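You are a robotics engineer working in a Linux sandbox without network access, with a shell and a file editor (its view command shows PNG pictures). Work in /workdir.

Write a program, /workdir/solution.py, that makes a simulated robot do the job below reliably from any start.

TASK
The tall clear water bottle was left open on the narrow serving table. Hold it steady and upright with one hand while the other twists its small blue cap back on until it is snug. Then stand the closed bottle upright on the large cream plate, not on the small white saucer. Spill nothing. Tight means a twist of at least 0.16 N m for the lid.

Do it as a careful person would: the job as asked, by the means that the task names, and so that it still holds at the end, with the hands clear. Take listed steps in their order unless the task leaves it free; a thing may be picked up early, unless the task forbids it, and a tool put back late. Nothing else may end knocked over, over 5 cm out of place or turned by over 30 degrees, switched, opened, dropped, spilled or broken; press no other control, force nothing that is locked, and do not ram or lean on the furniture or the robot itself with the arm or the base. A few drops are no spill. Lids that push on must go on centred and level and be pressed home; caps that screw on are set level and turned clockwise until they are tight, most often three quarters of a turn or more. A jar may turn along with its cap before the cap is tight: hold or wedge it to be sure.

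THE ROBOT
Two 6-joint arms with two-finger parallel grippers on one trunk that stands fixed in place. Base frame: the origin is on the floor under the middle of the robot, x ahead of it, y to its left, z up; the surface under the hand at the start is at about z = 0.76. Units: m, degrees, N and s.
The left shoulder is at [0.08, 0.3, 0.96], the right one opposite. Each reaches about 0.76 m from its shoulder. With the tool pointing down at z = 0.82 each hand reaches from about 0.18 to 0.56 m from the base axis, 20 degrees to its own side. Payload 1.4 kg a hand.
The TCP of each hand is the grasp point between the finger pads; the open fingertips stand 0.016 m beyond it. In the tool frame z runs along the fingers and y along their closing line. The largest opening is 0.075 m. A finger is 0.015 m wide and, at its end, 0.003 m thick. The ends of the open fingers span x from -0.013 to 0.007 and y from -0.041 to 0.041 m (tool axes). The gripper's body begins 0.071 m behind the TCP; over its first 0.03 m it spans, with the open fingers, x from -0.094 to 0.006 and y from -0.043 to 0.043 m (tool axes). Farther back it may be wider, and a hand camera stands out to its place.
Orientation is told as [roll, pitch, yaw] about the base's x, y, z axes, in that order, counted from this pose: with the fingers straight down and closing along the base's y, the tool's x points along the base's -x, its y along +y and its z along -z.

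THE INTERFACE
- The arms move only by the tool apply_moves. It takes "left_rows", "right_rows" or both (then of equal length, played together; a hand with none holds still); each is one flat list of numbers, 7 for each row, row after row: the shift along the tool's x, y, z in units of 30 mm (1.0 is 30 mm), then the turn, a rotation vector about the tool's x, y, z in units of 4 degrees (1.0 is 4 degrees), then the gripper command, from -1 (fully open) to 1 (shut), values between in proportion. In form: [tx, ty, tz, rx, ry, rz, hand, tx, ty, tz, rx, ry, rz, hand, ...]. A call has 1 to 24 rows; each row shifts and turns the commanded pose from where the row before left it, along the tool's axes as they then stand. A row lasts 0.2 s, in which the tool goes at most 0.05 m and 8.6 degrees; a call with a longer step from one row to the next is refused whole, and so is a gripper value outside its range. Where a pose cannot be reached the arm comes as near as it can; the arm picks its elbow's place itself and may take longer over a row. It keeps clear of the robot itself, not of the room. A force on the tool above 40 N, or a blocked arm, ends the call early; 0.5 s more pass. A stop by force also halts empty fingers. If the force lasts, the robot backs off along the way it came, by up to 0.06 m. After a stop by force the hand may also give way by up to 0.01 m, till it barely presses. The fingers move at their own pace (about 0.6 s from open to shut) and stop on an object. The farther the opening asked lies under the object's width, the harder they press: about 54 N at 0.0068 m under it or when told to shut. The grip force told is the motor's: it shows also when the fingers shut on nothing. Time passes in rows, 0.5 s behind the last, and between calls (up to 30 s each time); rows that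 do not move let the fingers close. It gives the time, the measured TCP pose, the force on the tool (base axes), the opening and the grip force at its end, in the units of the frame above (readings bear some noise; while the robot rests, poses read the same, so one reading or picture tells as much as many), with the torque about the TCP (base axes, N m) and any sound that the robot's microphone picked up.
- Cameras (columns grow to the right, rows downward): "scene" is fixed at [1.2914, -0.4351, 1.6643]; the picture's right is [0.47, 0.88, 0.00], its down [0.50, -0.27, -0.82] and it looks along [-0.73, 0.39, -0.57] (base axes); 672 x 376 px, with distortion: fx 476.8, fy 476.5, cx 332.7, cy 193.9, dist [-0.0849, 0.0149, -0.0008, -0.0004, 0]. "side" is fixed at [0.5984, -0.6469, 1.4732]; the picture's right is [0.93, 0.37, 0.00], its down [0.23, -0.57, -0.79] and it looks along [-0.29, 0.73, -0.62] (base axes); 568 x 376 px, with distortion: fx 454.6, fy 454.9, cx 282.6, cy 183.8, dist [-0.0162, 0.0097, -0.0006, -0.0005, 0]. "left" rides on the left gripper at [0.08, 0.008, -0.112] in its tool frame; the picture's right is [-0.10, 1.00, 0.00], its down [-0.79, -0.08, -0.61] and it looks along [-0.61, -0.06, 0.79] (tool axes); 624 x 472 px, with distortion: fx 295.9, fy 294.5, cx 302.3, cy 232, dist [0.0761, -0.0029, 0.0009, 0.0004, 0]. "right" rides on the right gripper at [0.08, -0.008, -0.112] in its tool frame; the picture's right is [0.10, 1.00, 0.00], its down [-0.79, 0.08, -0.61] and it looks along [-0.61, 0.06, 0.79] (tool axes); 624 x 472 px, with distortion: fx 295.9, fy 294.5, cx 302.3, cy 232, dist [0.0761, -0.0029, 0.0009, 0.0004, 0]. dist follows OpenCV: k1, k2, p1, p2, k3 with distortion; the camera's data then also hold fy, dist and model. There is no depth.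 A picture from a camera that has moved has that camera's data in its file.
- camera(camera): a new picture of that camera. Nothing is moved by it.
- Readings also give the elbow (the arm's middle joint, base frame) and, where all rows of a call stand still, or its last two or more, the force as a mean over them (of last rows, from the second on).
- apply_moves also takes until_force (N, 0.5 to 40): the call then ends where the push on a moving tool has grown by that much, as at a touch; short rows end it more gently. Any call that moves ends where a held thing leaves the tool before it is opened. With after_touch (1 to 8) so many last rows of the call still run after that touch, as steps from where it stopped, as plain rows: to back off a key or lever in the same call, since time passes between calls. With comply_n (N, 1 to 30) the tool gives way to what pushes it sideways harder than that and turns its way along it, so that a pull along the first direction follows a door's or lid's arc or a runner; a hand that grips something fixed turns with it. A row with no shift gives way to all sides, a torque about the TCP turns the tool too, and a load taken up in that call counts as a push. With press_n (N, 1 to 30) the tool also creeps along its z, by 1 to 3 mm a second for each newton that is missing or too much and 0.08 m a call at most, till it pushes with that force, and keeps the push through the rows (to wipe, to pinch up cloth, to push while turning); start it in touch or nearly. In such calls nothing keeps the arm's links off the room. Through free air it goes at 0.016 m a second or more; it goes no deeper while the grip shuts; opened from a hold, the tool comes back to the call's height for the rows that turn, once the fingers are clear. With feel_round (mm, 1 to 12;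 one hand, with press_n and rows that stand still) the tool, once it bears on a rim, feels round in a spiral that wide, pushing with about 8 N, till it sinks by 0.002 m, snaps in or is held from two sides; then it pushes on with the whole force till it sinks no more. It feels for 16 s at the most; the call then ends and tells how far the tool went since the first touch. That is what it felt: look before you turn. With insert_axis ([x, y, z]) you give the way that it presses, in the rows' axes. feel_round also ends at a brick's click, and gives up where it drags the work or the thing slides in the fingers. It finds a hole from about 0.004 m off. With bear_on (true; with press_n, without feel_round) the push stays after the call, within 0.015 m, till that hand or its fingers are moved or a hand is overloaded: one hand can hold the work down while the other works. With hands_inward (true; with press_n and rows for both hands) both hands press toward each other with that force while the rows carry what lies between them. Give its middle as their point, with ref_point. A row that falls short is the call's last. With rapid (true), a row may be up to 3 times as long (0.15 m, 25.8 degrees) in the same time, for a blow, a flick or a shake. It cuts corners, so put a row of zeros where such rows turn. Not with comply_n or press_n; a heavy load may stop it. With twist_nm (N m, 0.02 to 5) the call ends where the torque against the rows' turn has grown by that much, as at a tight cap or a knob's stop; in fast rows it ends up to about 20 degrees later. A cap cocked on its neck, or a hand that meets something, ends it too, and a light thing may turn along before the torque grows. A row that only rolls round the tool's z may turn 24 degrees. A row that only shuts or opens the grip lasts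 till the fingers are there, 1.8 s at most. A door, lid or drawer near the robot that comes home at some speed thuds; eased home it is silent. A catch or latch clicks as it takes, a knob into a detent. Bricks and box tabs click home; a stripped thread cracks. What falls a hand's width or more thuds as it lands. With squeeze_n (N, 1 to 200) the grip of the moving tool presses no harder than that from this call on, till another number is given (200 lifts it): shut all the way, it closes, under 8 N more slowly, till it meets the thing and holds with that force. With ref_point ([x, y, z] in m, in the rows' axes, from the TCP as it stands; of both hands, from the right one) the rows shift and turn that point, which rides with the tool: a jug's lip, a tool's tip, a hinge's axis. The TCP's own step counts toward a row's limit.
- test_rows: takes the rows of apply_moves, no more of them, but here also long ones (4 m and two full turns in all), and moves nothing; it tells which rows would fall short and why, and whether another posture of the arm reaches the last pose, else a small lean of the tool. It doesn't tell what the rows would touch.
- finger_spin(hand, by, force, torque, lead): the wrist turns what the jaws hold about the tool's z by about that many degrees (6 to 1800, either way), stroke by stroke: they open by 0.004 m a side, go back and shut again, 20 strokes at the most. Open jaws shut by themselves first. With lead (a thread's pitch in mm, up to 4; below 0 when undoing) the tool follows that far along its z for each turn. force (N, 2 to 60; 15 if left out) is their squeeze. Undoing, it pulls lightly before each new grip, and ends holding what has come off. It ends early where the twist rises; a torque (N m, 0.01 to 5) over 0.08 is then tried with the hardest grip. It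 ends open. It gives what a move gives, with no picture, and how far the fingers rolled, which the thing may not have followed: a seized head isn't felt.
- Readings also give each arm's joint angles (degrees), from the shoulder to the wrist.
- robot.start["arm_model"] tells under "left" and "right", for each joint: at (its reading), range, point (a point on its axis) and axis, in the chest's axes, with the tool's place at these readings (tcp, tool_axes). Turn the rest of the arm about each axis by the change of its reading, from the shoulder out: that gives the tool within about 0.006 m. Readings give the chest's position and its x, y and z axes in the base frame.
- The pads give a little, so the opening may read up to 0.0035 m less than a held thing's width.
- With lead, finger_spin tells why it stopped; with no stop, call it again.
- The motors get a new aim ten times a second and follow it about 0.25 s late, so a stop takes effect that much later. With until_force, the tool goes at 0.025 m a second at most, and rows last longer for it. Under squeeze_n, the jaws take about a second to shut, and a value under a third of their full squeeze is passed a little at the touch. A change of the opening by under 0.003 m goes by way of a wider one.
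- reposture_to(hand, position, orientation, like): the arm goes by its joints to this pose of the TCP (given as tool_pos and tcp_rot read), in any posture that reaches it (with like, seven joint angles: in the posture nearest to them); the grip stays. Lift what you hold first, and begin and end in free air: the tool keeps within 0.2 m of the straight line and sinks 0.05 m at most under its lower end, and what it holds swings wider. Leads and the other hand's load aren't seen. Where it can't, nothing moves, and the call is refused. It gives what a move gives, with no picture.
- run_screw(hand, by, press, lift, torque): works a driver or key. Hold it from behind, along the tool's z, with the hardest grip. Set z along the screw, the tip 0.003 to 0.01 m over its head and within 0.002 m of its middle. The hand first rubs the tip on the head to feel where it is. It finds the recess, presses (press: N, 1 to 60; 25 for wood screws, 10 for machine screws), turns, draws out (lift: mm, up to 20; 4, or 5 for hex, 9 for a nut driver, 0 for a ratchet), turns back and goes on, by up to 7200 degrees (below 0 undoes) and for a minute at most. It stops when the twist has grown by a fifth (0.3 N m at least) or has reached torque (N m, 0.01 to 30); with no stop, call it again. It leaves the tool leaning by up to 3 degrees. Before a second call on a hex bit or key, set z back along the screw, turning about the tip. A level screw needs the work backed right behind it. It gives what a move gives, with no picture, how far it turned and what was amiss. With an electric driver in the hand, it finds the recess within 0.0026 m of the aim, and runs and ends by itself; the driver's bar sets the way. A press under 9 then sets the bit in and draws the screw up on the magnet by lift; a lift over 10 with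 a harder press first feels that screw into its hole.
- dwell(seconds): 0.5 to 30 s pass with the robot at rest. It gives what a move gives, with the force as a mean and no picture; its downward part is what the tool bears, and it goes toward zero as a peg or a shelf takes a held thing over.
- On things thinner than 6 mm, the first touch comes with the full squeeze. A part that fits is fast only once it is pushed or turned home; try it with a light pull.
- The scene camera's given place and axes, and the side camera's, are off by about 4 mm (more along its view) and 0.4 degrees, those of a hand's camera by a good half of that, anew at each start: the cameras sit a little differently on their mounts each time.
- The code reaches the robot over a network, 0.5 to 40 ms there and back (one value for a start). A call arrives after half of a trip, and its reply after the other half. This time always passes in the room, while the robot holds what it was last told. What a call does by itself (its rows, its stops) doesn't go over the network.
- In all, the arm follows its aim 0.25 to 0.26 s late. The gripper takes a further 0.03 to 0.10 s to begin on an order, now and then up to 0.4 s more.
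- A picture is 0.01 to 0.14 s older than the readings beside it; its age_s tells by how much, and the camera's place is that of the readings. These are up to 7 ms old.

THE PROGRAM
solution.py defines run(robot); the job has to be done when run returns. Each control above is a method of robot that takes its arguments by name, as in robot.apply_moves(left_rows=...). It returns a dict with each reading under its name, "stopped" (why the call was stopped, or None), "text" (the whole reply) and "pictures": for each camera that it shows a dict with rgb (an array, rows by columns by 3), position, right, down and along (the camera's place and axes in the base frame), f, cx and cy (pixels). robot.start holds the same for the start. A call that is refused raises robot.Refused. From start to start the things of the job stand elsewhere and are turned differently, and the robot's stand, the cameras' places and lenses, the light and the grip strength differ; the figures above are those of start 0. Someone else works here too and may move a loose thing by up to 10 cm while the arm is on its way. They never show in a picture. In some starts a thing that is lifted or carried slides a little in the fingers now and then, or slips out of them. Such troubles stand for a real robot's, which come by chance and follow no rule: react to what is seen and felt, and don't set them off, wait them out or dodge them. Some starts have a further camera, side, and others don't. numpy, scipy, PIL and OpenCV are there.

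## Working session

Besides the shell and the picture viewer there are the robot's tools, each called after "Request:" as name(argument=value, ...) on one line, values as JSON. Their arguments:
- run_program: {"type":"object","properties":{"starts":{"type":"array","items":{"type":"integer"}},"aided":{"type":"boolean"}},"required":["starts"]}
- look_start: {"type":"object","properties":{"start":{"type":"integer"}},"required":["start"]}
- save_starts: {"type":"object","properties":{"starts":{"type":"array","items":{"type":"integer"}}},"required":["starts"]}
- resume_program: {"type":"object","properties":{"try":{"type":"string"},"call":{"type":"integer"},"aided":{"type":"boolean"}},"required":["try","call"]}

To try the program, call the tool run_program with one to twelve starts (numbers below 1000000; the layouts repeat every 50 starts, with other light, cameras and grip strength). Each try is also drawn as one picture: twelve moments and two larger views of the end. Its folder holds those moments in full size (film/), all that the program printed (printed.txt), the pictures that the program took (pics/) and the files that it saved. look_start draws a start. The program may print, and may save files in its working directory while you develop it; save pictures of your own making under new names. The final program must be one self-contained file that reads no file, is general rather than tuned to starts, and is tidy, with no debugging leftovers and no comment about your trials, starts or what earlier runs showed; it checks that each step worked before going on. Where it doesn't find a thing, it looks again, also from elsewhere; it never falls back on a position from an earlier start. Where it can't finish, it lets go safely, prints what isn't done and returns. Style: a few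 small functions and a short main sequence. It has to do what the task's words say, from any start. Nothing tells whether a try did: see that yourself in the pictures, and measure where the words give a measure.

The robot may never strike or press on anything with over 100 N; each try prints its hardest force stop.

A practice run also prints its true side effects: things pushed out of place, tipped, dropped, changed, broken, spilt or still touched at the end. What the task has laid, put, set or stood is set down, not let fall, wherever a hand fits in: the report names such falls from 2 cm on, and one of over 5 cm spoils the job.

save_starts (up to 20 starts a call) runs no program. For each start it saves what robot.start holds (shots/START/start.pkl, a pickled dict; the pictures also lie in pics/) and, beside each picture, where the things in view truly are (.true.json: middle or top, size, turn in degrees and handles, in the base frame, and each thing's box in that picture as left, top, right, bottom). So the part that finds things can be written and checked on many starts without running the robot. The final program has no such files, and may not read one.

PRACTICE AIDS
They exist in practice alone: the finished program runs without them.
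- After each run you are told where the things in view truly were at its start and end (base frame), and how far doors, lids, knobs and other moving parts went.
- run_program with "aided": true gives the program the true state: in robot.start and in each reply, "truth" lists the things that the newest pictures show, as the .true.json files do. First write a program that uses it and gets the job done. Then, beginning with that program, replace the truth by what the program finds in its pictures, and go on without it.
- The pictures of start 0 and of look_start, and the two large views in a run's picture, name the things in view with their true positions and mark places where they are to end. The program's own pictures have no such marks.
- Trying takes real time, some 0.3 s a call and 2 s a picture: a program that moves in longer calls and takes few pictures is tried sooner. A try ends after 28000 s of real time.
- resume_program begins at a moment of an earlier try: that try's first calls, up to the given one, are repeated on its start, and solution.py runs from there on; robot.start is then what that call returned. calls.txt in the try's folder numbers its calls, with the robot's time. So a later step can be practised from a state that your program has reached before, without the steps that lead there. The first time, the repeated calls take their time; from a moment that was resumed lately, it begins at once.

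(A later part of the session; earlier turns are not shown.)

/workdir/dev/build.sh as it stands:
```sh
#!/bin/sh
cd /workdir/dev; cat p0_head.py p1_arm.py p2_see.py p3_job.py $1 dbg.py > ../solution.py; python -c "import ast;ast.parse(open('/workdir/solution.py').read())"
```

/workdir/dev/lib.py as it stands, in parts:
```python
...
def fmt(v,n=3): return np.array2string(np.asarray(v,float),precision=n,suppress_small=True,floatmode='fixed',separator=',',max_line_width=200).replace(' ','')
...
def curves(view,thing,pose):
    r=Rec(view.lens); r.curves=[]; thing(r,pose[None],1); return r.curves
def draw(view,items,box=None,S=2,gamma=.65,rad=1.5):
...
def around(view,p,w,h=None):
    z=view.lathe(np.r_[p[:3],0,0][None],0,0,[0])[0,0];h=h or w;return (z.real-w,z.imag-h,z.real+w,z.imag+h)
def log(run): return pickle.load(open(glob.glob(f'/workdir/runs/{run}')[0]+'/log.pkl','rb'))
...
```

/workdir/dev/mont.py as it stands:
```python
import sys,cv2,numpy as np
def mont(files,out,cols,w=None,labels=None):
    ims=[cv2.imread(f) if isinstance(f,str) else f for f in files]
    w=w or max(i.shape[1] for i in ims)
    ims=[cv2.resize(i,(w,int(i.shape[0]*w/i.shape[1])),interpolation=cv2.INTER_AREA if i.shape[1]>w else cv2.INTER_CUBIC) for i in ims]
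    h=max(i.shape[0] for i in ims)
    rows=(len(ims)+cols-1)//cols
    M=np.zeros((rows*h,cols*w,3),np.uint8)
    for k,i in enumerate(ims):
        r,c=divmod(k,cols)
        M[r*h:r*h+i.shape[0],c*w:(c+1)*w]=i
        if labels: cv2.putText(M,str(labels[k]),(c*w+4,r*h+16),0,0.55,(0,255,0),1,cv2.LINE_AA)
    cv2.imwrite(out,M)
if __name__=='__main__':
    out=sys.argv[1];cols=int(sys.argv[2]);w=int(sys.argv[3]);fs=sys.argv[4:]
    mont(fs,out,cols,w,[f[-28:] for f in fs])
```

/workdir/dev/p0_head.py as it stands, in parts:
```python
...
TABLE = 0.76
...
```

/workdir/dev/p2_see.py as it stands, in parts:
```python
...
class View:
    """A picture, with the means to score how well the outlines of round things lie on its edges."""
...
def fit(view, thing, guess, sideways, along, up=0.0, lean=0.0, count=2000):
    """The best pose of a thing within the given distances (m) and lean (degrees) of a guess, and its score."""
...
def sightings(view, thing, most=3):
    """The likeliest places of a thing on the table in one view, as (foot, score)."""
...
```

Request:
resume_program(try="078_start6030", call=210, aided=true)

```text
start 6030: the program ran to its end; ended at 612 s after 343 calls; force stops 0; side effects: none; picture: runs/080_start6030/film.png
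truly, at the start (base frame, m): water bottle middle [0.529, -0.138, 0.866], turned -117.0 degrees; side plate middle [0.421, 0.246, 0.77], turned 117.0 degrees; lid middle [0.48, -0.307, 0.766], turned -90.0 degrees; cloth napkin middle [0.823, -0.251, 0.768]
truly, at the end (base frame, m): water bottle middle [0.42, 0.247, 0.873], turned 24.0 degrees; side plate middle [0.421, 0.246, 0.77], turned 117.0 degrees; lid middle [0.42, 0.247, 0.976], turned 168.0 degrees
[28 p3] TEXT run ['left hand out of reach, approached as fa']
0 wait 0 tilt 8 moved [-17,-1,-2] spin 1.0 0
[56 p8] TEXT run ['left hand out of reach, approached as fa']
0 wait 2 tilt 11 moved [-31,4,-2] spin 33.0 0
[86 p13] TEXT run ['left hand out of reach, approached as fa']
90 wait 0 tilt 6 moved [-4,-10,-1] spin 2.0 0
[115 p18] TEXT run ['left hand out of reach, approached as fa']
90 wait 2 tilt 6 moved [-4,-10,-2] spin 2.0 0
[144 p23] TEXT run ['left hand out of reach, approached as fa']
180 wait 0 tilt 6 moved [9,5,-2] spin 3.0 0
[171 p28] TEXT run ['left hand out of reach, approached as fa']
180 wait 2 tilt 6 moved [9,5,-2] spin 5.0 0
270 wait 0 tilt 9 moved [-14,19,-2] spin 33.0 0
270 wait 2 tilt 9 moved [-7,19,-2] spin 10.0 1
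45 wait 0 tilt 8 moved [-14,-8,-2] spin -1.0 0
45 wait 2 tilt 8 moved [-14,-7,-2] spin -2.0 0
[311 p53] TEXT run ['left hand out of reach, approached as fa']
135 wait 0 tilt 4 moved [4,-7,-1] spin -3.0 0
[339 p58] TEXT run ['left hand out of reach, approached as fa']
135 wait 2 tilt 4 moved [3,-6,-1] spin -1.0 0
```

```bash
cd /workdir/runs; grep "set down\| end " 078_start6030/notes.txt | cut -c1-120
```

```text
[47 p15] set down [-0,1,3] 0 61.6 B[453,-124,867]t1 C[480,-307,766]t0y-90
[181 p46] set down [-2,-4,2] -1 61.2 B[380,220,875]t4 C[373,220,978]t4y102
[185 p47] end 1.03 [3.800,-1.900] [-33,-26] B[388,220,873]t1 C[389,222,977]t1y104
[212 p55] set down [1,-2,4] -9 61.8 B[417,249,873]t0 C[417,250,976]t0y95
[216 p56] end 1.01 [2.900,-2.400] [-4,2] B[417,248,873]t0 C[417,248,976]t0y95
```

```bash
cd /workdir/dev; ./build.sh
```

```text
(no output)
```

Request:
run_program(starts=[6032,6033,6034,6035,6036,6037,6038,6039,6040,6041,6042,6043], aided=true)

```text
start 6032: the program ran to its end; ended at 269 s after 224 calls; force stops 0; side effects: none; picture: runs/081_start6032/film.png
truly, at the start (base frame, m): water bottle middle [0.406, -0.194, 0.866], turned 73.0 degrees; side plate middle [0.403, 0.287, 0.77], turned 99.0 degrees; lid middle [0.446, -0.34, 0.766], turned -90.0 degrees; cloth napkin middle [0.823, -0.251, 0.768]
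truly, at the end (base frame, m): water bottle middle [0.401, 0.287, 0.873], turned 176.0 degrees; side plate middle [0.403, 0.287, 0.77], turned 99.0 degrees; lid middle [0.401, 0.287, 0.976], turned 128.0 degrees
[93 p24] SEATED after 3 want [-0.5,0.0] B[407,-193,867]t0 C[408,-193,973]t1y-65
The cap is tight after 280 degrees, with 0.50 N m at the wrist.
[148 p34] TEXT bear ['stopped in row 8 (left hand): the held thing left the tool; ']
[149 p34] SLID 92 28.1 B[400,-185,868]t5 C[395,-179,971]t5y27
Trouble: the bottle slipped in the hand
[198 p53] watch 0.77 10.9 0.0 true 9.3
Done: the closed bottle stands on the plate.

start 6033: the program ran to its end; ended at 253 s after 217 calls; force stops 0; side effects: none; picture: runs/081_start6033/film.png
truly, at the start (base frame, m): water bottle middle [0.528, -0.107, 0.866], turned -36.0 degrees; side plate middle [0.46, 0.39, 0.77], turned -77.0 degrees; lid middle [0.48, -0.204, 0.766], turned -90.0 degrees; cloth napkin middle [0.823, -0.251, 0.768]
truly, at the end (base frame, m): water bottle middle [0.463, 0.384, 0.873], turned 39.0 degrees; side plate middle [0.46, 0.39, 0.77], turned -77.0 degrees; lid middle [0.463, 0.384, 0.976], turned 95.0 degrees
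[99 p25] SEATED after 2 want [1.2,0.0] B[486,-63,867]t1 C[488,-63,973]t1y-71
The cap is tight after 274 degrees, with 0.47 N m at the wrist.
[198 p51] watch 0.76 7.5 -1.1 true 2.2
Done: the closed bottle stands on the plate.

start 6034: the program ran to its end; ended at 242 s after 212 calls; force stops 0; side effects: none; picture: runs/081_start6034/film.png
truly, at the start (base frame, m): water bottle middle [0.49, -0.083, 0.866], turned 107.0 degrees; side plate middle [0.528, 0.342, 0.77], turned -5.0 degrees; lid middle [0.48, -0.265, 0.766], turned -90.0 degrees; cloth napkin middle [0.823, -0.301, 0.768]
truly, at the end (base frame, m): water bottle middle [0.53, 0.346, 0.873], turned 154.0 degrees; side plate middle [0.528, 0.342, 0.77], turned -5.0 degrees; lid middle [0.53, 0.346, 0.976], turned 68.0 degrees
[83 p21] SEATED after 1 want [0.8,0.0] B[491,-84,867]t0 C[491,-83,973]t0y-69
The cap is tight after 273 degrees, with 0.43 N m at the wrist.
Done: the closed bottle stands on the plate.

start 6035: the program ran to its end; ended at 261 s after 231 calls; force stops 0; side effects: none; picture: runs/081_start6035/film.png
truly, at the start (base frame, m): water bottle middle [0.43, -0.157, 0.866], turned -107.0 degrees; side plate middle [0.448, 0.359, 0.77], turned 157.0 degrees; lid middle [0.409, -0.34, 0.766], turned -90.0 degrees; cloth napkin middle [0.823, -0.251, 0.768]
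truly, at the end (base frame, m): water bottle middle [0.444, 0.365, 0.873], turned -11.0 degrees; side plate middle [0.448, 0.359, 0.77], turned 157.0 degrees; lid middle [0.444, 0.365, 0.976], turned 80.0 degrees
[95 p24] SEATED after 3 want [-0.5,0.0] B[430,-158,867]t0 C[430,-159,975]t10y-60
The cap is tight after 318 degrees, with 0.61 N m at the wrist.
Done: the closed bottle stands on the plate.

start 6036: the program ran to its end; ended at 252 s after 199 calls; force stops 0; side effects: none; picture: runs/081_start6036/film.png
truly, at the start (base frame, m): water bottle middle [0.471, -0.186, 0.866], turned -131.0 degrees; side plate middle [0.455, 0.28, 0.77], turned 145.0 degrees; lid middle [0.519, -0.34, 0.766], turned -90.0 degrees; cloth napkin middle [0.823, -0.251, 0.768]
truly, at the end (base frame, m): water bottle middle [0.461, 0.278, 0.873], turned -50.0 degrees; side plate middle [0.455, 0.28, 0.77], turned 145.0 degrees; lid middle [0.461, 0.278, 0.976], turned 108.0 degrees
[105 p25] SEATED after 5 want [-0.5,0.5] B[471,-188,867]t0 C[471,-188,973]t0y-64
The cap is tight after 273 degrees, with 0.61 N m at the wrist.
Done: the closed bottle stands on the plate.

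start 6037: the program ran to its end; ended at 244 s after 190 calls; force stops 0; side effects: none; picture: runs/081_start6037/film.png
truly, at the start (base frame, m): water bottle middle [0.388, -0.299, 0.866], turned 78.0 degrees; side plate middle [0.502, 0.114, 0.77], turned 162.0 degrees; lid middle [0.53, -0.497, 0.766], turned -90.0 degrees; cloth napkin middle [0.873, -0.251, 0.768]
truly, at the end (base frame, m): water bottle middle [0.506, 0.116, 0.873], turned 115.0 degrees; side plate middle [0.502, 0.114, 0.77], turned 162.0 degrees; lid middle [0.506, 0.116, 0.976], turned 75.0 degrees
[47 p13] TEXT bear ['stopped in row 6 (left hand): the arm was blocked; the comma']
[103 p25] SEATED after 1 want [0.8,0.0] B[408,-171,867]t0 C[408,-171,973]t0y-47
The cap is tight after 270 degrees, with 0.45 N m at the wrist.
[155 p35] watch 0.71 3.4 -4.8 true -2.0
Done: the closed bottle stands on the plate.

start 6038: the program ran to its end; ended at 295 s after 243 calls; force stops 0; side effects: none; picture: runs/081_start6038/film.png
truly, at the start (base frame, m): water bottle middle [0.433, -0.15, 0.866], turned -57.0 degrees; side plate middle [0.436, 0.168, 0.77], turned 101.0 degrees; lid middle [0.43, -0.364, 0.766], turned -90.0 degrees; cloth napkin middle [0.773, -0.201, 0.768]
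truly, at the end (base frame, m): water bottle middle [0.463, 0.19, 0.873], turned 80.0 degrees; side plate middle [0.435, 0.169, 0.77], turned 103.0 degrees; lid middle [0.463, 0.19, 0.976], turned 168.0 degrees
[84 p21] SEATED after 1 want [0.8,0.0] B[434,-150,867]t0 C[434,-150,973]t0y-59
The cap is tight after 274 degrees, with 0.43 N m at the wrist.
[139 p32] TEXT bear ['stopped in row 8 (left hand): the arm was blocked; the comma']
[164 p42] RESYNC left [4,-3,15]
Trouble: the plate is not under the bottle
Done: the closed bottle stands on the plate.

start 6039: the program ran to its end; ended at 263 s after 219 calls; force stops 0; side effects: none; picture: runs/081_start6039/film.png
truly, at the start (base frame, m): water bottle middle [0.484, -0.123, 0.866], turned 55.0 degrees; side plate middle [0.442, 0.361, 0.77], turned 146.0 degrees; lid middle [0.547, -0.34, 0.766], turned -90.0 degrees; cloth napkin middle [0.823, -0.251, 0.768]
truly, at the end (base frame, m): water bottle middle [0.428, 0.351, 0.873], turned 141.0 degrees; side plate middle [0.442, 0.361, 0.77], turned 146.0 degrees; lid middle [0.428, 0.351, 0.976], turned 118.0 degrees
[111 p28] SEATED after 8 want [1.2,-1.0] B[485,-124,867]t0 C[485,-124,973]t0y-62
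The cap is tight after 267 degrees, with 0.43 N m at the wrist.
Done: the closed bottle stands on the plate.

start 6040: the program ran to its end; ended at 262 s after 211 calls; force stops 0; side effects: none; picture: runs/081_start6040/film.png
truly, at the start (base frame, m): water bottle middle [0.343, -0.111, 0.866], turned -53.0 degrees; side plate middle [0.469, 0.213, 0.77], turned 120.0 degrees; lid middle [0.48, -0.263, 0.766], turned -90.0 degrees; cloth napkin middle [0.823, -0.251, 0.768]
truly, at the end (base frame, m): water bottle middle [0.469, 0.227, 0.873], turned 33.0 degrees; side plate middle [0.469, 0.213, 0.77], turned 120.0 degrees; lid middle [0.469, 0.227, 0.976], turned 111.0 degrees
[120 p30] SEATED after 10 want [-1.8,0.2] B[345,-111,867]t0 C[345,-112,973]t1y-65
The cap is tight after 273 degrees, with 0.51 N m at the wrist.
Done: the closed bottle stands on the plate.

start 6041: the program ran to its end; ended at 265 s after 212 calls; force stops 0; side effects: none; picture: runs/081_start6041/film.png
truly, at the start (base frame, m): water bottle middle [0.421, -0.32, 0.866], turned 132.0 degrees; side plate middle [0.465, 0.063, 0.77], turned -4.0 degrees; lid middle [0.48, -0.435, 0.766], turned -90.0 degrees
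truly, at the end (base frame, m): water bottle middle [0.475, 0.062, 0.873], turned -168.0 degrees; side plate middle [0.465, 0.063, 0.77], turned -4.0 degrees; lid middle [0.475, 0.062, 0.976], turned 58.0 degrees
[98 p27] neck 0.69 [10.4,13.9,-5.8] [2,-1,-3] B[405,-220,867]t0 C[401,-233,1022]t1y-63
[122 p32] SEATED after 2 want [-0.2,0.0] B[405,-220,867]t1 C[405,-219,973]t1y-62
The cap is tight after 275 degrees, with 0.46 N m at the wrist.
[205 p53] RESYNC left [-0,-6,12]
Done: the closed bottle stands on the plate.

start 6042: the program ran to its end; ended at 274 s after 228 calls; force stops 0; side effects: none; picture: runs/081_start6042/film.png
truly, at the start (base frame, m): water bottle middle [0.46, -0.292, 0.866], turned -130.0 degrees; side plate middle [0.389, 0.248, 0.77], turned -4.0 degrees; lid middle [0.43, -0.498, 0.766], turned -90.0 degrees
truly, at the end (base frame, m): water bottle middle [0.398, 0.251, 0.873], turned -39.0 degrees; side plate middle [0.389, 0.248, 0.77], turned -3.0 degrees; lid middle [0.398, 0.251, 0.976], turned 121.0 degrees
[88 p21] SEATED after 1 want [0.8,0.0] B[459,-293,867]t0 C[459,-293,973]t0y-59
The cap is tight after 272 degrees, with 0.46 N m at the wrist.
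[147 p32] TEXT bear ['stopped in row 8 (left hand): the held thing left the tool; ']
[148 p32] SLID 93 28.8 B[454,-284,867]t3 C[452,-280,971]t3y31
Trouble: the bottle slipped in the hand
[187 p45] watch 0.62 9.0 0.0 true 6.4
[191 p47] watch 0.75 17.7 9.0 true 14.8
Done: the closed bottle stands on the plate.

start 6043: the program ran to its end; ended at 230 s after 187 calls; force stops 0; side effects: none; picture: runs/081_start6043/film.png
truly, at the start (base frame, m): water bottle middle [0.474, -0.208, 0.866], turned -46.0 degrees; side plate middle [0.5, 0.191, 0.77], turned -59.0 degrees; lid middle [0.443, -0.34, 0.766], turned -90.0 degrees; cloth napkin middle [0.823, -0.251, 0.768]
truly, at the end (base frame, m): water bottle middle [0.499, 0.194, 0.873], turned -3.0 degrees; side plate middle [0.5, 0.191, 0.77], turned -59.0 degrees; lid middle [0.499, 0.194, 0.976], turned 66.0 degrees
[86 p22] SEATED after 2 want [0.8,0.2] B[474,-208,867]t0 C[475,-208,973]t0y-67
The cap is tight after 271 degrees, with 0.58 N m at the wrist.
Done: the closed bottle stands on the plate.
```

Request:
run_program(starts=[6044,6045,6047,6048,6053,6063,6074,6078,6096,6099,6051,6103], aided=true)

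```text
start 6044: the program ran to its end; ended at 314 s after 253 calls; force stops 0; side effects: none; picture: runs/082_start6044/film.png
truly, at the start (base frame, m): water bottle middle [0.345, -0.586, 0.866], turned -7.0 degrees; side plate middle [0.395, 0.091, 0.77], turned -115.0 degrees; lid middle [0.43, -0.539, 0.766], turned -90.0 degrees
truly, at the end (base frame, m): water bottle middle [0.396, 0.084, 0.873], turned 94.0 degrees; side plate middle [0.395, 0.091, 0.77], turned -115.0 degrees; lid middle [0.396, 0.084, 0.976], turned 76.0 degrees
[139 p41] SEATED after 1 want [0.8,0.0] B[334,-112,867]t0 C[334,-112,973]t1y-21
The cap is tight after 274 degrees, with 0.49 N m at the wrist.
[197 p54] SLID 80 37.1 B[323,-101,868]t5 C[317,-93,971]t5y67
Trouble: the bottle slipped in the hand
Done: the closed bottle stands on the plate.

start 6045: the program ran to its end; ended at 221 s after 181 calls; force stops 0; side effects: none; picture: runs/082_start6045/film.png
truly, at the start (base frame, m): water bottle middle [0.392, -0.226, 0.866], turned -20.0 degrees; side plate middle [0.468, 0.324, 0.77], turned 161.0 degrees; lid middle [0.48, -0.244, 0.766], turned -90.0 degrees; cloth napkin middle [0.823, -0.301, 0.768]
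truly, at the end (base frame, m): water bottle middle [0.48, 0.324, 0.873], turned 58.0 degrees; side plate middle [0.468, 0.324, 0.77], turned 161.0 degrees; lid middle [0.48, 0.324, 0.976], turned 91.0 degrees
[95 p25] SEATED after 1 want [0.8,0.0] B[404,-109,867]t1 C[405,-108,973]t1y-68
The cap is tight after 271 degrees, with 0.42 N m at the wrist.
Done: the closed bottle stands on the plate.

start 6047: the program ran to its end; ended at 222 s after 183 calls; force stops 0; side effects: none; picture: runs/082_start6047/film.png
truly, at the start (base frame, m): water bottle middle [0.453, -0.025, 0.866], turned 49.0 degrees; side plate middle [0.457, 0.233, 0.77], turned -46.0 degrees; lid middle [0.48, -0.254, 0.766], turned -90.0 degrees; cloth napkin middle [0.823, -0.251, 0.768]
truly, at the end (base frame, m): water bottle middle [0.443, 0.232, 0.873], turned 109.0 degrees; side plate middle [0.457, 0.233, 0.77], turned -46.0 degrees; lid middle [0.443, 0.232, 0.976], turned 84.0 degrees
[94 p25] SEATED after 1 want [0.8,0.0] B[443,-112,867]t1 C[444,-113,973]t1y-73
The cap is tight after 270 degrees, with 0.53 N m at the wrist.
Done: the closed bottle stands on the plate.

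start 6048: the program ran to its end; ended at 283 s after 231 calls; force stops 0; side effects: none; picture: runs/082_start6048/film.png
truly, at the start (base frame, m): water bottle middle [0.529, -0.364, 0.866], turned -20.0 degrees; side plate middle [0.547, 0.19, 0.77], turned -74.0 degrees; lid middle [0.53, -0.56, 0.766], turned -90.0 degrees
truly, at the end (base frame, m): water bottle middle [0.546, 0.188, 0.873], turned 31.0 degrees; side plate middle [0.547, 0.19, 0.77], turned -74.0 degrees; lid middle [0.546, 0.188, 0.976], turned 76.0 degrees
[128 p35] SEATED after 3 want [-0.5,0.2] B[504,-161,867]t0 C[504,-160,973]t0y-41
The cap is tight after 274 degrees, with 0.60 N m at the wrist.
Done: the closed bottle stands on the plate.

start 6053: the program ran to its end; ended at 284 s after 235 calls; force stops 0; side effects: none; picture: runs/082_start6053/film.png
truly, at the start (base frame, m): water bottle middle [0.526, -0.334, 0.866], turned -32.0 degrees; side plate middle [0.442, 0.163, 0.77], turned 81.0 degrees; lid middle [0.48, -0.46, 0.766], turned -90.0 degrees
truly, at the end (base frame, m): water bottle middle [0.459, 0.163, 0.873], turned 65.0 degrees; side plate middle [0.442, 0.163, 0.77], turned 82.0 degrees; lid middle [0.459, 0.163, 0.976], turned 97.0 degrees
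[124 p33] SEATED after 1 want [0.8,0.0] B[444,-148,867]t1 C[443,-146,973]t1y-50
The cap is tight after 276 degrees, with 0.43 N m at the wrist.
Done: the closed bottle stands on the plate.

start 6063: the program ran to its end; ended at 342 s after 285 calls; force stops 0; side effects: none; picture: runs/082_start6063/film.png
truly, at the start (base frame, m): water bottle middle [0.29, 0.161, 0.866], turned 62.0 degrees; side plate middle [0.041, 0.595, 0.77], turned -178.0 degrees; lid middle [0.52, 0.088, 0.766], turned -45.0 degrees; cloth napkin middle [0.724, 0.369, 0.768]; paper tissue middle [0.498, 0.655, 0.763]
truly, at the end (base frame, m): water bottle middle [0.043, 0.593, 0.873], turned -130.0 degrees; side plate middle [0.041, 0.595, 0.77], turned -178.0 degrees; lid middle [0.043, 0.593, 0.976], turned -104.0 degrees
[131 p33] SEATED after 3 want [0.8,0.0] B[401,142,867]t0 C[401,141,973]t0y-30
The cap is tight after 273 degrees, with 0.42 N m at the wrist.
Done: the closed bottle stands on the plate.

start 6074: the program ran to its end; ended at 298 s after 273 calls; force stops 0; side effects: none; picture: runs/082_start6074/film.png
truly, at the start (base frame, m): water bottle middle [0.575, 0.04, 0.866], turned 93.0 degrees; side plate middle [0.364, 0.363, 0.77], turned 55.0 degrees; cloth napkin middle [0.724, 0.369, 0.768]; lid middle [0.669, -0.061, 0.766], turned -45.0 degrees; paper tissue middle [0.498, 0.655, 0.763]
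truly, at the end (base frame, m): water bottle middle [0.376, 0.35, 0.873], turned 168.0 degrees; side plate middle [0.364, 0.363, 0.77], turned 55.0 degrees; lid middle [0.376, 0.35, 0.976], turned 137.0 degrees
[105 p26] SEATED after 3 want [0.8,0.0] B[501,90,867]t1 C[502,91,973]t1y-26
The cap is tight after 275 degrees, with 0.44 N m at the wrist.
Done: the closed bottle stands on the plate.

start 6078: the program ran to its end; ended at 369 s after 285 calls; force stops 0; side effects: none; picture: runs/082_start6078/film.png
truly, at the start (base frame, m): water bottle middle [0.543, -0.504, 0.866], turned 117.0 degrees; side plate middle [0.457, 0.17, 0.77], turned -24.0 degrees; lid middle [0.48, -0.587, 0.766], turned -90.0 degrees
truly, at the end (base frame, m): water bottle middle [0.447, 0.153, 0.873], turned -140.0 degrees; side plate middle [0.457, 0.17, 0.77], turned -24.0 degrees; lid middle [0.447, 0.152, 0.976], turned 99.0 degrees
[44 p14] watch 0.56 37.7 0.0 true 1.2
Trouble: the bottle has slid down in the hand
[195 p55] SEATED after 5 want [-1.2,0.0] B[445,-166,867]t0 C[445,-167,973]t1y-36
The cap is tight after 277 degrees, with 0.54 N m at the wrist.
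Done: the closed bottle stands on the plate.

start 6096: the program ran to its end; ended at 291 s after 249 calls; force stops 0; side effects: none; picture: runs/082_start6096/film.png
truly, at the start (base frame, m): water bottle middle [0.467, 0.014, 0.866], turned -110.0 degrees; side plate middle [0.124, 0.58, 0.77], turned -2.0 degrees; lid middle [0.617, 0.062, 0.766], turned -45.0 degrees; cloth napkin middle [0.759, 0.405, 0.768]; paper tissue middle [0.533, 0.69, 0.763]
truly, at the end (base frame, m): water bottle middle [0.14, 0.562, 0.873], turned 47.0 degrees; side plate middle [0.124, 0.58, 0.77], turned -2.0 degrees; lid middle [0.14, 0.562, 0.976], turned -117.0 degrees
[100 p27] SEATED after 2 want [0.8,0.0] B[383,134,867]t2 C[385,136,974]t1y-27
The cap is tight after 271 degrees, with 0.68 N m at the wrist.
[197 p46] watch 0.74 6.5 -2.0 true -1.6
Done: the closed bottle stands on the plate.

start 6099: the program ran to its end; ended at 448 s after 371 calls; force stops 0; side effects: none; picture: runs/082_start6099/film.png
truly, at the start (base frame, m): water bottle middle [0.524, -0.267, 0.866], turned -38.0 degrees; side plate middle [0.569, 0.377, 0.77], turned -44.0 degrees; lid middle [0.63, -0.229, 0.766], turned -90.0 degrees
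truly, at the end (base frame, m): water bottle middle [0.568, 0.373, 0.873], turned 27.0 degrees; side plate middle [0.569, 0.377, 0.77], turned -44.0 degrees; lid middle [0.568, 0.373, 0.976], turned 65.0 degrees
[40 p12] SLID 62 51.6 B[510,-267,868]t6 C[630,-229,766]t0y-90
Trouble: the bottle slipped in the hand
[85 p25] TEXT bear ['stopped in row 7 (right hand): the arm was blocked; the comm']
[86 p25] TEXT bear ['stopped in row 11 (right hand): the arm was blocked; the com']
[87 p25] TEXT bear ['stopped in row 11 (right hand): the arm was blocked; the com']
[90 p25] TEXT bear ['stopped in row 5 (right hand): the arm was blocked; the comm']
[91 p25] SLID 14 61.7 B[528,-163,867]t2 C[630,-229,766]t0y-90
Trouble: the bottle slipped in the hand
[96 p25] RESYNC right [4,-0,1]
[141 p40] TEXT bear ['stopped in row 6 (left hand): the arm was blocked; the comma']
[143 p41] watch 0.76 8.8 0.0 true 7.3
[193 p51] SEATED after 1 want [0.8,0.0] B[527,-88,867]t0 C[528,-88,973]t0y-75
The cap is tight after 264 degrees, with 0.56 N m at the wrist.
[325 p72] RESYNC right [-5,2,1]
Done: the closed bottle stands on the plate.

start 6051: the program ran to its end; ended at 374 s after 302 calls; force stops 0; side effects: none; picture: runs/082_start6051/film.png
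truly, at the start (base frame, m): water bottle middle [0.442, -0.275, 0.866], turned 6.0 degrees; side plate middle [0.414, 0.141, 0.77], turned 5.0 degrees; lid middle [0.438, -0.34, 0.766], turned -90.0 degrees
truly, at the end (base frame, m): water bottle middle [0.423, 0.147, 0.873], turned 67.0 degrees; side plate middle [0.414, 0.141, 0.77], turned 5.0 degrees; lid middle [0.423, 0.147, 0.976], turned 85.0 degrees
[41 p12] TEXT bear ['stopped in row 7 (left hand): the arm was blocked; the comma']
Trouble: the cap did not go onto the neck
[138 p34] put back B[416,-193,867]t0 C[434,-343,767]t1y-90
[209 p48] SEATED after 6 want [-0.8,0.0] B[416,-193,867]t1 C[416,-192,973]t1y-65
The cap is tight after 277 degrees, with 0.62 N m at the wrist.
Done: the closed bottle stands on the plate.

start 6103: the program ran to its end; ended at 296 s after 238 calls; force stops 0; side effects: none; picture: runs/082_start6103/film.png
truly, at the start (base frame, m): water bottle middle [0.526, -0.334, 0.866], turned -32.0 degrees; side plate middle [0.442, 0.163, 0.77], turned 81.0 degrees; lid middle [0.48, -0.46, 0.766], turned -90.0 degrees
truly, at the end (base frame, m): water bottle middle [0.474, 0.165, 0.873], turned 35.0 degrees; side plate middle [0.442, 0.163, 0.77], turned 82.0 degrees; lid middle [0.474, 0.165, 0.976], turned 81.0 degrees
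[131 p33] SEATED after 2 want [0.8,0.0] B[458,-182,867]t0 C[457,-181,973]t1y-55
The cap is tight after 276 degrees, with 0.48 N m at the wrist.
[229 p62] RESYNC left [-0,1,-4]
Done: the closed bottle stands on the plate.
```

```bash
cd /workdir/runs; sed -n '/\] plate/,$p' 081_start6038/notes.txt | cut -c1-150; echo; sed -n '8,14p' 082_start6078/notes.txt | cut -c1-150; echo;  grep -A12 SEATED 081_start6035/notes.txt | cut -c1-150; echo; sed -n '/cap grip/,/SEATED/p' 082_start6051/notes.txt | cut -c1-170 | head -50; tail -5 082_start6103/notes.txt
```

```text
[138 p32] plate [-67,-53] [-5,-321] B[431,-153,867]t0 C[431,-153,970]t0y30
[139 p32] TEXT bear ['stopped in row 8 (left hand): the arm was blocked; the comma']
[139 p32] carry 0 4.4 [-6,4,-38] lag [0,0,0] 63.2 B[425,-143,868]t7 C[433,-153,971]t7y31
[140 p32] carry 0.14 4.4 [3,-5,11] lag [4,-3,24] 63.2 B[439,-112,915]t3 C[437,-107,1018]t3y29
[141 p33] watch 0.83 4.7 0.0 true 2.7
[142 p33] carry 0.17 3.8 [4,-3,6] lag [3,-4,23] 63.2 B[438,-69,911]t3 C[438,-63,1015]t3y28
[143 p34] watch 0.86 5.1 0.0 true 1.5
[144 p34] carry 0.2 3.8 [5,-4,6] lag [3,-2,21] 62.4 B[433,-28,911]t4 C[432,-20,1014]t4y22
[145 p35] watch 0.85 6.1 0.0 true 1.4
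[146 p35] carry 0.25 3.8 [3,-5,5] lag [5,-0,19] 62.4 B[423,10,912]t5 C[423,20,1015]t5y21
[147 p36] watch 0.85 6.3 0.0 true 0.0
[148 p36] carry 0.33 3.8 [6,-4,2] lag [2,-0,19] 62.4 B[416,48,911]t6 C[417,59,1014]t6y19
[149 p37] watch 0.83 6.0 0.0 true -2.0
[150 p37] carry 0.5 3.8 [5,-4,2] lag [2,1,17] 62.4 B[402,83,912]t7 C[403,96,1015]t7y18
[151 p38] watch 0.84 6.3 0.0 true -3.5
[152 p38] carry 1.0 3.8 [5,-6,-0] lag [2,3,16] 62.4 B[386,114,912]t9 C[387,129,1014]t9y17
[153 p39] watch 0.8 6.6 0.0 true -5.7
[155 p41] plate None [-50,-54] B[386,114,911]t9 C[387,129,1014]t9y17
[157 p41] set down [5,-8,1] -9 62.4 B[386,113,873]t9 C[388,128,975]t9y16
[161 p42] end 0.87 [4.100,6.500] [-29,-32] B[406,137,875]t11 C[421,150,977]t11y95
[164 p42] RESYNC left [4,-3,15]
[167 p44] check False [6,2] [-20,-8] [-54,-42]
[167 p44] TROUBLE the plate is not under the bottle B[406,137,875]t11 C[421,150,977]t11y95
[184 p51] survey [16,13] [9,-518] [-8,-16]
[189 p54] hover left None B[406,137,875]t11 C[421,150,977]t11y95
[191 p55] first 0.93 [-27,-15,25] [3.500,7.400] B[406,137,875]t11 C[421,150,977]t11y95
[196 p56] close 0.99 [-7,-5,3] [4.100,6.200] B[406,137,875]t11 C[421,150,977]t11y95
[199 p57] close 0.98 [-7,-9,7] [3.900,7.100] B[406,137,875]t11 C[421,150,977]t11y95
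[203 p58] close 0.98 [-6,-10,7] [3.400,7.700] B[406,137,875]t11 C[421,150,977]t11y95
[209 p58] before B[406,137,875]t12 C[421,151,976]t12y99
[210 p58] grip 63.5 [394,135,879] B[408,139,875]t12 C[423,153,976]t12y100
[212 p60] plate [9,9] [-27,-30] B[408,139,875]t12 C[423,153,976]t12y100
[213 p60] carry 0 4.4 [3,5,-5] lag [6,-7,24] 63.0 B[410,145,907]t12 C[426,158,1008]t12y104
[214 p61] watch 0.8 0.2 0.0 true -5.5
[215 p61] carry 0.17 4.4 [4,5,-5] lag [6,-8,28] 63.0 B[421,153,904]t10 C[426,158,1008]t12y104
[216 p62] watch 0.75 0.9 0.0 true -2.2
[217 p62] carry 0.2 4.39 [3,6,-7] lag [9,-10,33] 63.0 B[427,161,899]t9 C[426,158,1008]t12y104
[218 p63] watch 0.73 0.6 0.0 true 0.8
[219 p63] carry 0.25 4.46 [2,4,-5] lag [10,-9,33] 63.0 B[436,168,899]t7 C[426,158,1008]t12y104
[220 p64] watch 0.72 0.8 0.0 true 2.4
[221 p64] carry 0.33 4.46 [2,4,-1] lag [9,-9,28] 63.0 B[445,175,904]t5 C[426,158,1008]t12y104
[222 p65] watch 0.69 0.6 0.0 true 1.8
[223 p65] carry 0.5 4.29 [3,3,-2] lag [7,-8,27] 63.0 B[455,183,903]t4 C[426,158,1008]t12y104
[224 p66] watch 0.78 0.5 0.0 true 1.4
[225 p66] carry 1.0 4.17 [1,4,-3] lag [8,-8,24] 63.0 B[461,191,904]t2 C[426,158,1008]t12y104
[226 p67] watch 0.8 0.9 0.0 true -0.5
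[228 p69] plate [3,-2] [26,22] B[461,191,904]t2 C[426,158,1008]t12y104
[230 p69] set down [2,6,4] -4 62.8 B[464,194,873]t2 C[426,158,1008]t12y104
[234 p70] end 1.02 [-5.200,5.000] [28,21] B[463,190,873]t0 C[463,190,976]t0y168
[239 p72] check False [-0,-4] [-9,-16] [20,10]
[243 p74] time 294.7

[41 p12] carry 0 4.4 [-1,0,-10] lag [17,-6,40] 62.1 B[541,-505,880]t2 C[480,-587,766]t0y-90
[42 p13] watch 0.43 5.8 0.0 true 1.7
[43 p13] carry 0.11 4.59 [-2,-2,-10] lag [18,-3,41] 62.1 B[542,-466,880]t2 C[480,-587,766]t0y-90
[44 p14] watch 0.56 37.7 0.0 true 1.2
[46 p14] set down [-3,-1,1] 0 62.1 B[541,-464,867]t0 C[480,-587,766]t0y-90
[48 p14] TROUBLE the bottle has slid down in the hand B[540,-464,866]t0 C[480,-587,766]t0y-90
[67 p21] survey [-6,-8] [-7,-7] [-11,-10]

[95 p24] SEATED after 3 want [-0.5,0.0] B[430,-158,867]t0 C[430,-159,975]t10y-60
[96 p25] neck_capped 0.88 [-1.2,-0.3,2.3]
[96 p25] ranges 84 [65.000,-45.000] -51.63
[97 p25] stroke False 44.98 [0.08] 30.2 B[430,-158,867]t0 C[430,-158,974]t5y-105
[102 p26] neck_capped 0.9 [1.0,2.2,-0.6]
[107 p27] neck_capped 0.9 [-0.2,0.1,1.1]
[112 p28] neck_capped 0.91 [0.2,-0.1,-0.4]
[117 p29] neck_capped 0.9 [0.2,-0.6,0.7]
[118 p29] pinch 84 31.1 [-0.3,0.4,0.5] [-0.5,0.2,0.0]
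[119 p29] stroke False 108.63 [0.07] 31.1 B[430,-159,867]t1 C[430,-162,972]t1y146
[124 p30] neck_capped 0.92 [0.8,-2.9,-1.5]
[128 p31] neck_capped 0.91 [0.4,0.9,0.7]
[133 p32] neck_capped 0.91 [0.4,0.0,-0.8]

[64 p18] cap grip 78 30.8 2.0 -2.8 -0.5 B[414,-192,867]t1 C[438,-339,767]t0y-90
[68 p19] neck 0.86 [8.8,-3.8,-3.2] [2,-2,-5] B[415,-192,867]t1 C[412,-190,1014]t1y-67
[69 p20] in hand 0.88 [8.0,1.1,-3.9] B[415,-192,867]t1 C[412,-190,1014]t1y-67
[74 p21] in hand 0.86 [8.0,1.0,-2.8] B[415,-192,867]t1 C[410,-194,1012]t1y-66
[74 p21] neck_open 0.86 [0.2,-0.1,0.4]
[79 p22] in hand 0.86 [8.1,0.8,-3.1] B[415,-192,867]t1 C[411,-193,995]t1y-66
[79 p22] neck_open 0.85 [-0.7,-0.6,2.3]
[87 p23] rest 0.79 off [-1.5,5.8] true [-1.6,4.7] moved [-2.2,-0.7,2.3] B[415,-192,867]t1 C[412,-188,980]t1y-66
[92 p24] rest 0.83 off [0.3,-1.4] true [0.3,-2.2] moved [-1.7,-0.3,2.6] B[415,-192,867]t1 C[416,-194,980]t1y-66
[96 p25] rest 0.82 off [-0.1,0.7] true [0.0,0.0] moved [-0.2,-0.5,0.3] B[415,-192,867]t1 C[415,-192,979]t1y-66
[100 p26] rest 0.84 off [1.9,-0.5] true [1.9,-0.6] moved [0.4,-0.1,-0.8] B[415,-192,867]t1 C[417,-192,980]t1y-66
[104 p27] rest 0.84 off [2.3,-0.3] true [2.9,-0.9] moved [-0.1,0.5,-0.2] B[415,-192,867]t1 C[418,-192,980]t2y-66
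[108 p28] rest 0.85 off [1.2,0.6] true [1.0,-0.3] moved [-0.4,-0.3,0.9] B[415,-192,867]t1 C[416,-192,980]t2y-66
[112 p29] rest 0.85 off [2.8,0.3] true [3.5,1.0] moved [-0.0,0.1,-0.3] B[415,-193,867]t0 C[418,-191,980]t1y-66
[116 p30] rest 0.86 off [3.9,-1.5] true [4.8,-1.5] moved [0.7,0.0,-0.9] B[415,-193,867]t0 C[420,-193,980]t1y-66
[121 p31] rest 0.85 off [3.9,-0.5] true [4.1,-0.3] moved [-1.4,-0.2,1.2] B[415,-193,867]t0 C[419,-192,980]t2y-66
[124 p32] rest 0.81 off [-0.7,1.3] true [0.6,1.9] moved [0.6,0.2,-0.3] B[415,-193,867]t0 C[415,-191,979]t1y-66
[128 p33] rest 0.82 off [1.0,-2.0] true [0.6,-1.3] moved [-0.0,-0.2,0.2] B[416,-193,867]t0 C[417,-194,980]t1y-66
[132 p34] rest 0.82 off [0.1,0.9] true [0.3,1.0] moved [0.5,0.1,-0.0] B[416,-193,867]t0 C[416,-192,979]t1y-66
[132 p34] TROUBLE the cap did not go onto the neck B[416,-193,867]t0 C[416,-192,979]t1y-66
[138 p34] put back B[416,-193,867]t0 C[434,-343,767]t1y-90
[145 p35] cap 0.98 [-4,-2,2] [1.600,-0.700] 79 B[416,-193,867]t0 C[434,-344,766]t0y-89
[146 p35] cap hover 78
[147 p36] cap 0.97 [1,-2,-2] [-1.300,-0.400] 78 B[416,-193,867]t0 C[434,-344,766]t0y-89
[152 p37] cap 0.96 [1,0,-1] [2.400,-2.000] 78 B[416,-193,867]t0 C[434,-344,766]t0y-89
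[157 p38] cap 0.96 [-0,-0,0] [4.000,-2.300] 78 B[416,-193,867]t0 C[434,-344,766]t0y-89
[162 p38] cap low [3,-1,-2] B[416,-193,867]t0 C[434,-344,766]t0y-89
[163 p38] cap grip 78 30.6 3.8 -5.6 -0.1 B[416,-193,867]t0 C[434,-344,766]t0y-89
[167 p39] neck 0.83 [8.0,-3.9,-2.0] [-2,-8,0] B[416,-193,867]t0 C[405,-198,1020]t1y-66
[168 p40] in hand 0.9 [2.0,-0.8,0.4] B[416,-193,867]t0 C[405,-198,1020]t1y-66
[173 p41] in hand 0.91 [2.7,-0.7,-0.8] B[416,-193,867]t0 C[415,-191,1010]t1y-65
[173 p41] neck_open 0.86 [0.6,0.4,-0.9]
[178 p42] in hand 0.91 [2.4,-1.1,-0.3] B[416,-193,867]t0 C[412,-192,996]t1y-65
[178 p42] neck_open 0.86 [0.7,-0.6,0.1]
[185 p43] rest 0.87 off [3.3,5.7] true [3.1,6.4] moved [-2.0,-0.3,1.9] B[416,-193,867]t0 C[417,-186,980]t2y-65
[189 p44] rest 0.87 off [0.8,-1.6] true [0.6,-1.3] moved [-0.3,0.0,0.4] B[416,-193,867]t0 C[417,-194,980]t1y-65
[193 p45] rest 0.89 off [1.6,0.5] true [1.6,1.6] moved [0.2,-0.1,-0.0] B[416,-193,867]t0 C[417,-191,980]t1y-65
[197 p46] rest 0.88 off [2.1,-1.4] true [1.9,-0.6] moved [-0.2,0.2,0.1] B[416,-193,867]t0 C[418,-193,980]t1y-65
[201 p47] rest 0.89 off [3.5,-1.3] true [4.1,-0.3] moved [0.1,-0.2,-0.3] B[416,-193,866]t0 C[420,-192,980]t1y-65
[205 p48] rest 0.88 off [1.8,0.5] true [2.5,1.3] moved [-0.8,0.0,1.2] B[416,-193,866]t0 C[418,-191,980]t1y-65
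[209 p48] SEATED after 6 want [-0.8,0.0] B[416,-193,867]t1 C[416,-192,973]t1y-65
[215 p56] set down [0,-2,5] -6 62.3 B[474,162,873]t2 C[474,159,977]t2y81
[219 p57] end 1.03 [-2.700,0.600] [32,2] B[474,165,873]t0 C[474,165,976]t0y81
[229 p62] RESYNC left [-0,1,-4]
[234 p64] check True [16,0] [-11,-8] [5,-6]
[238 p66] time 295.7
```

```bash
cd /workdir/dev; cat > t98.py <<'E'
from lib import *
run=sys.argv[1]; L=log(run); ims=[]; lab=[]
for i in map(int,sys.argv[2:]):
    who,cam,r=L[i]; v=View(r['pictures'][cam],doubt=.012); P=np.array(r['T']['side plate']['centre']); P[2]=TABLE
    S=sightings(v,plate_lying); print(i,who,cam,[(fmt((f-P)*1e3,0),round(s,2)) for f,s in S],'true',fit(v,plate_lying,np.r_[P,0,0],.008,.008,.004,1,200)[1])
    ims.append(draw(v,[(curves(v,plate_lying,np.r_[f,0,0]),c) for (f,s),c in zip(S,[(0,0,255),(0,255,0),(255,0,0)])],around(v,P,130,95),S=3)); lab.append(f'{i} {cam}')
mont(ims,'o.png',2,780,lab)
E
python t98.py 081_start6038 0 1 31 32 40 41
```

```text
0 survey scene [('[348.,-397.,-4.]', 0.52), ('[11.,5.,-6.]', 0.64), ('[-88.,-65.,5.]', 0.34)] true 0.6316484212875366
1 survey side [('[11.,10.,-3.]', 0.6), ('[297.,324.,6.]', 0.49), ('[9.,8.,-2.]', 0.6)] true 0.6054767370223999
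31 stand_on_plate scene [('[344.,-390.,-0.]', 0.57), ('[-77.,-54.,1.]', 0.55), ('[166.,159.,-5.]', 0.46)] true 0.3092748522758484
32 stand_on_plate side [('[317.,328.,2.]', 0.47), ('[310.,-308.,-3.]', 0.45), ('[-31.,-50.,-3.]', 0.46)] true 0.1683584600687027
40 stand_on_plate scene [('[351.,-386.,-5.]', 0.57), ('[7.,-1.,-4.]', 0.53), ('[102.,654.,-4.]', 0.39)] true 0.5256962776184082
41 stand_on_plate side [('[151.,570.,2.]', 0.58), ('[316.,331.,1.]', 0.47), ('[304.,-314.,2.]', 0.45)] true 0.5512728095054626
```

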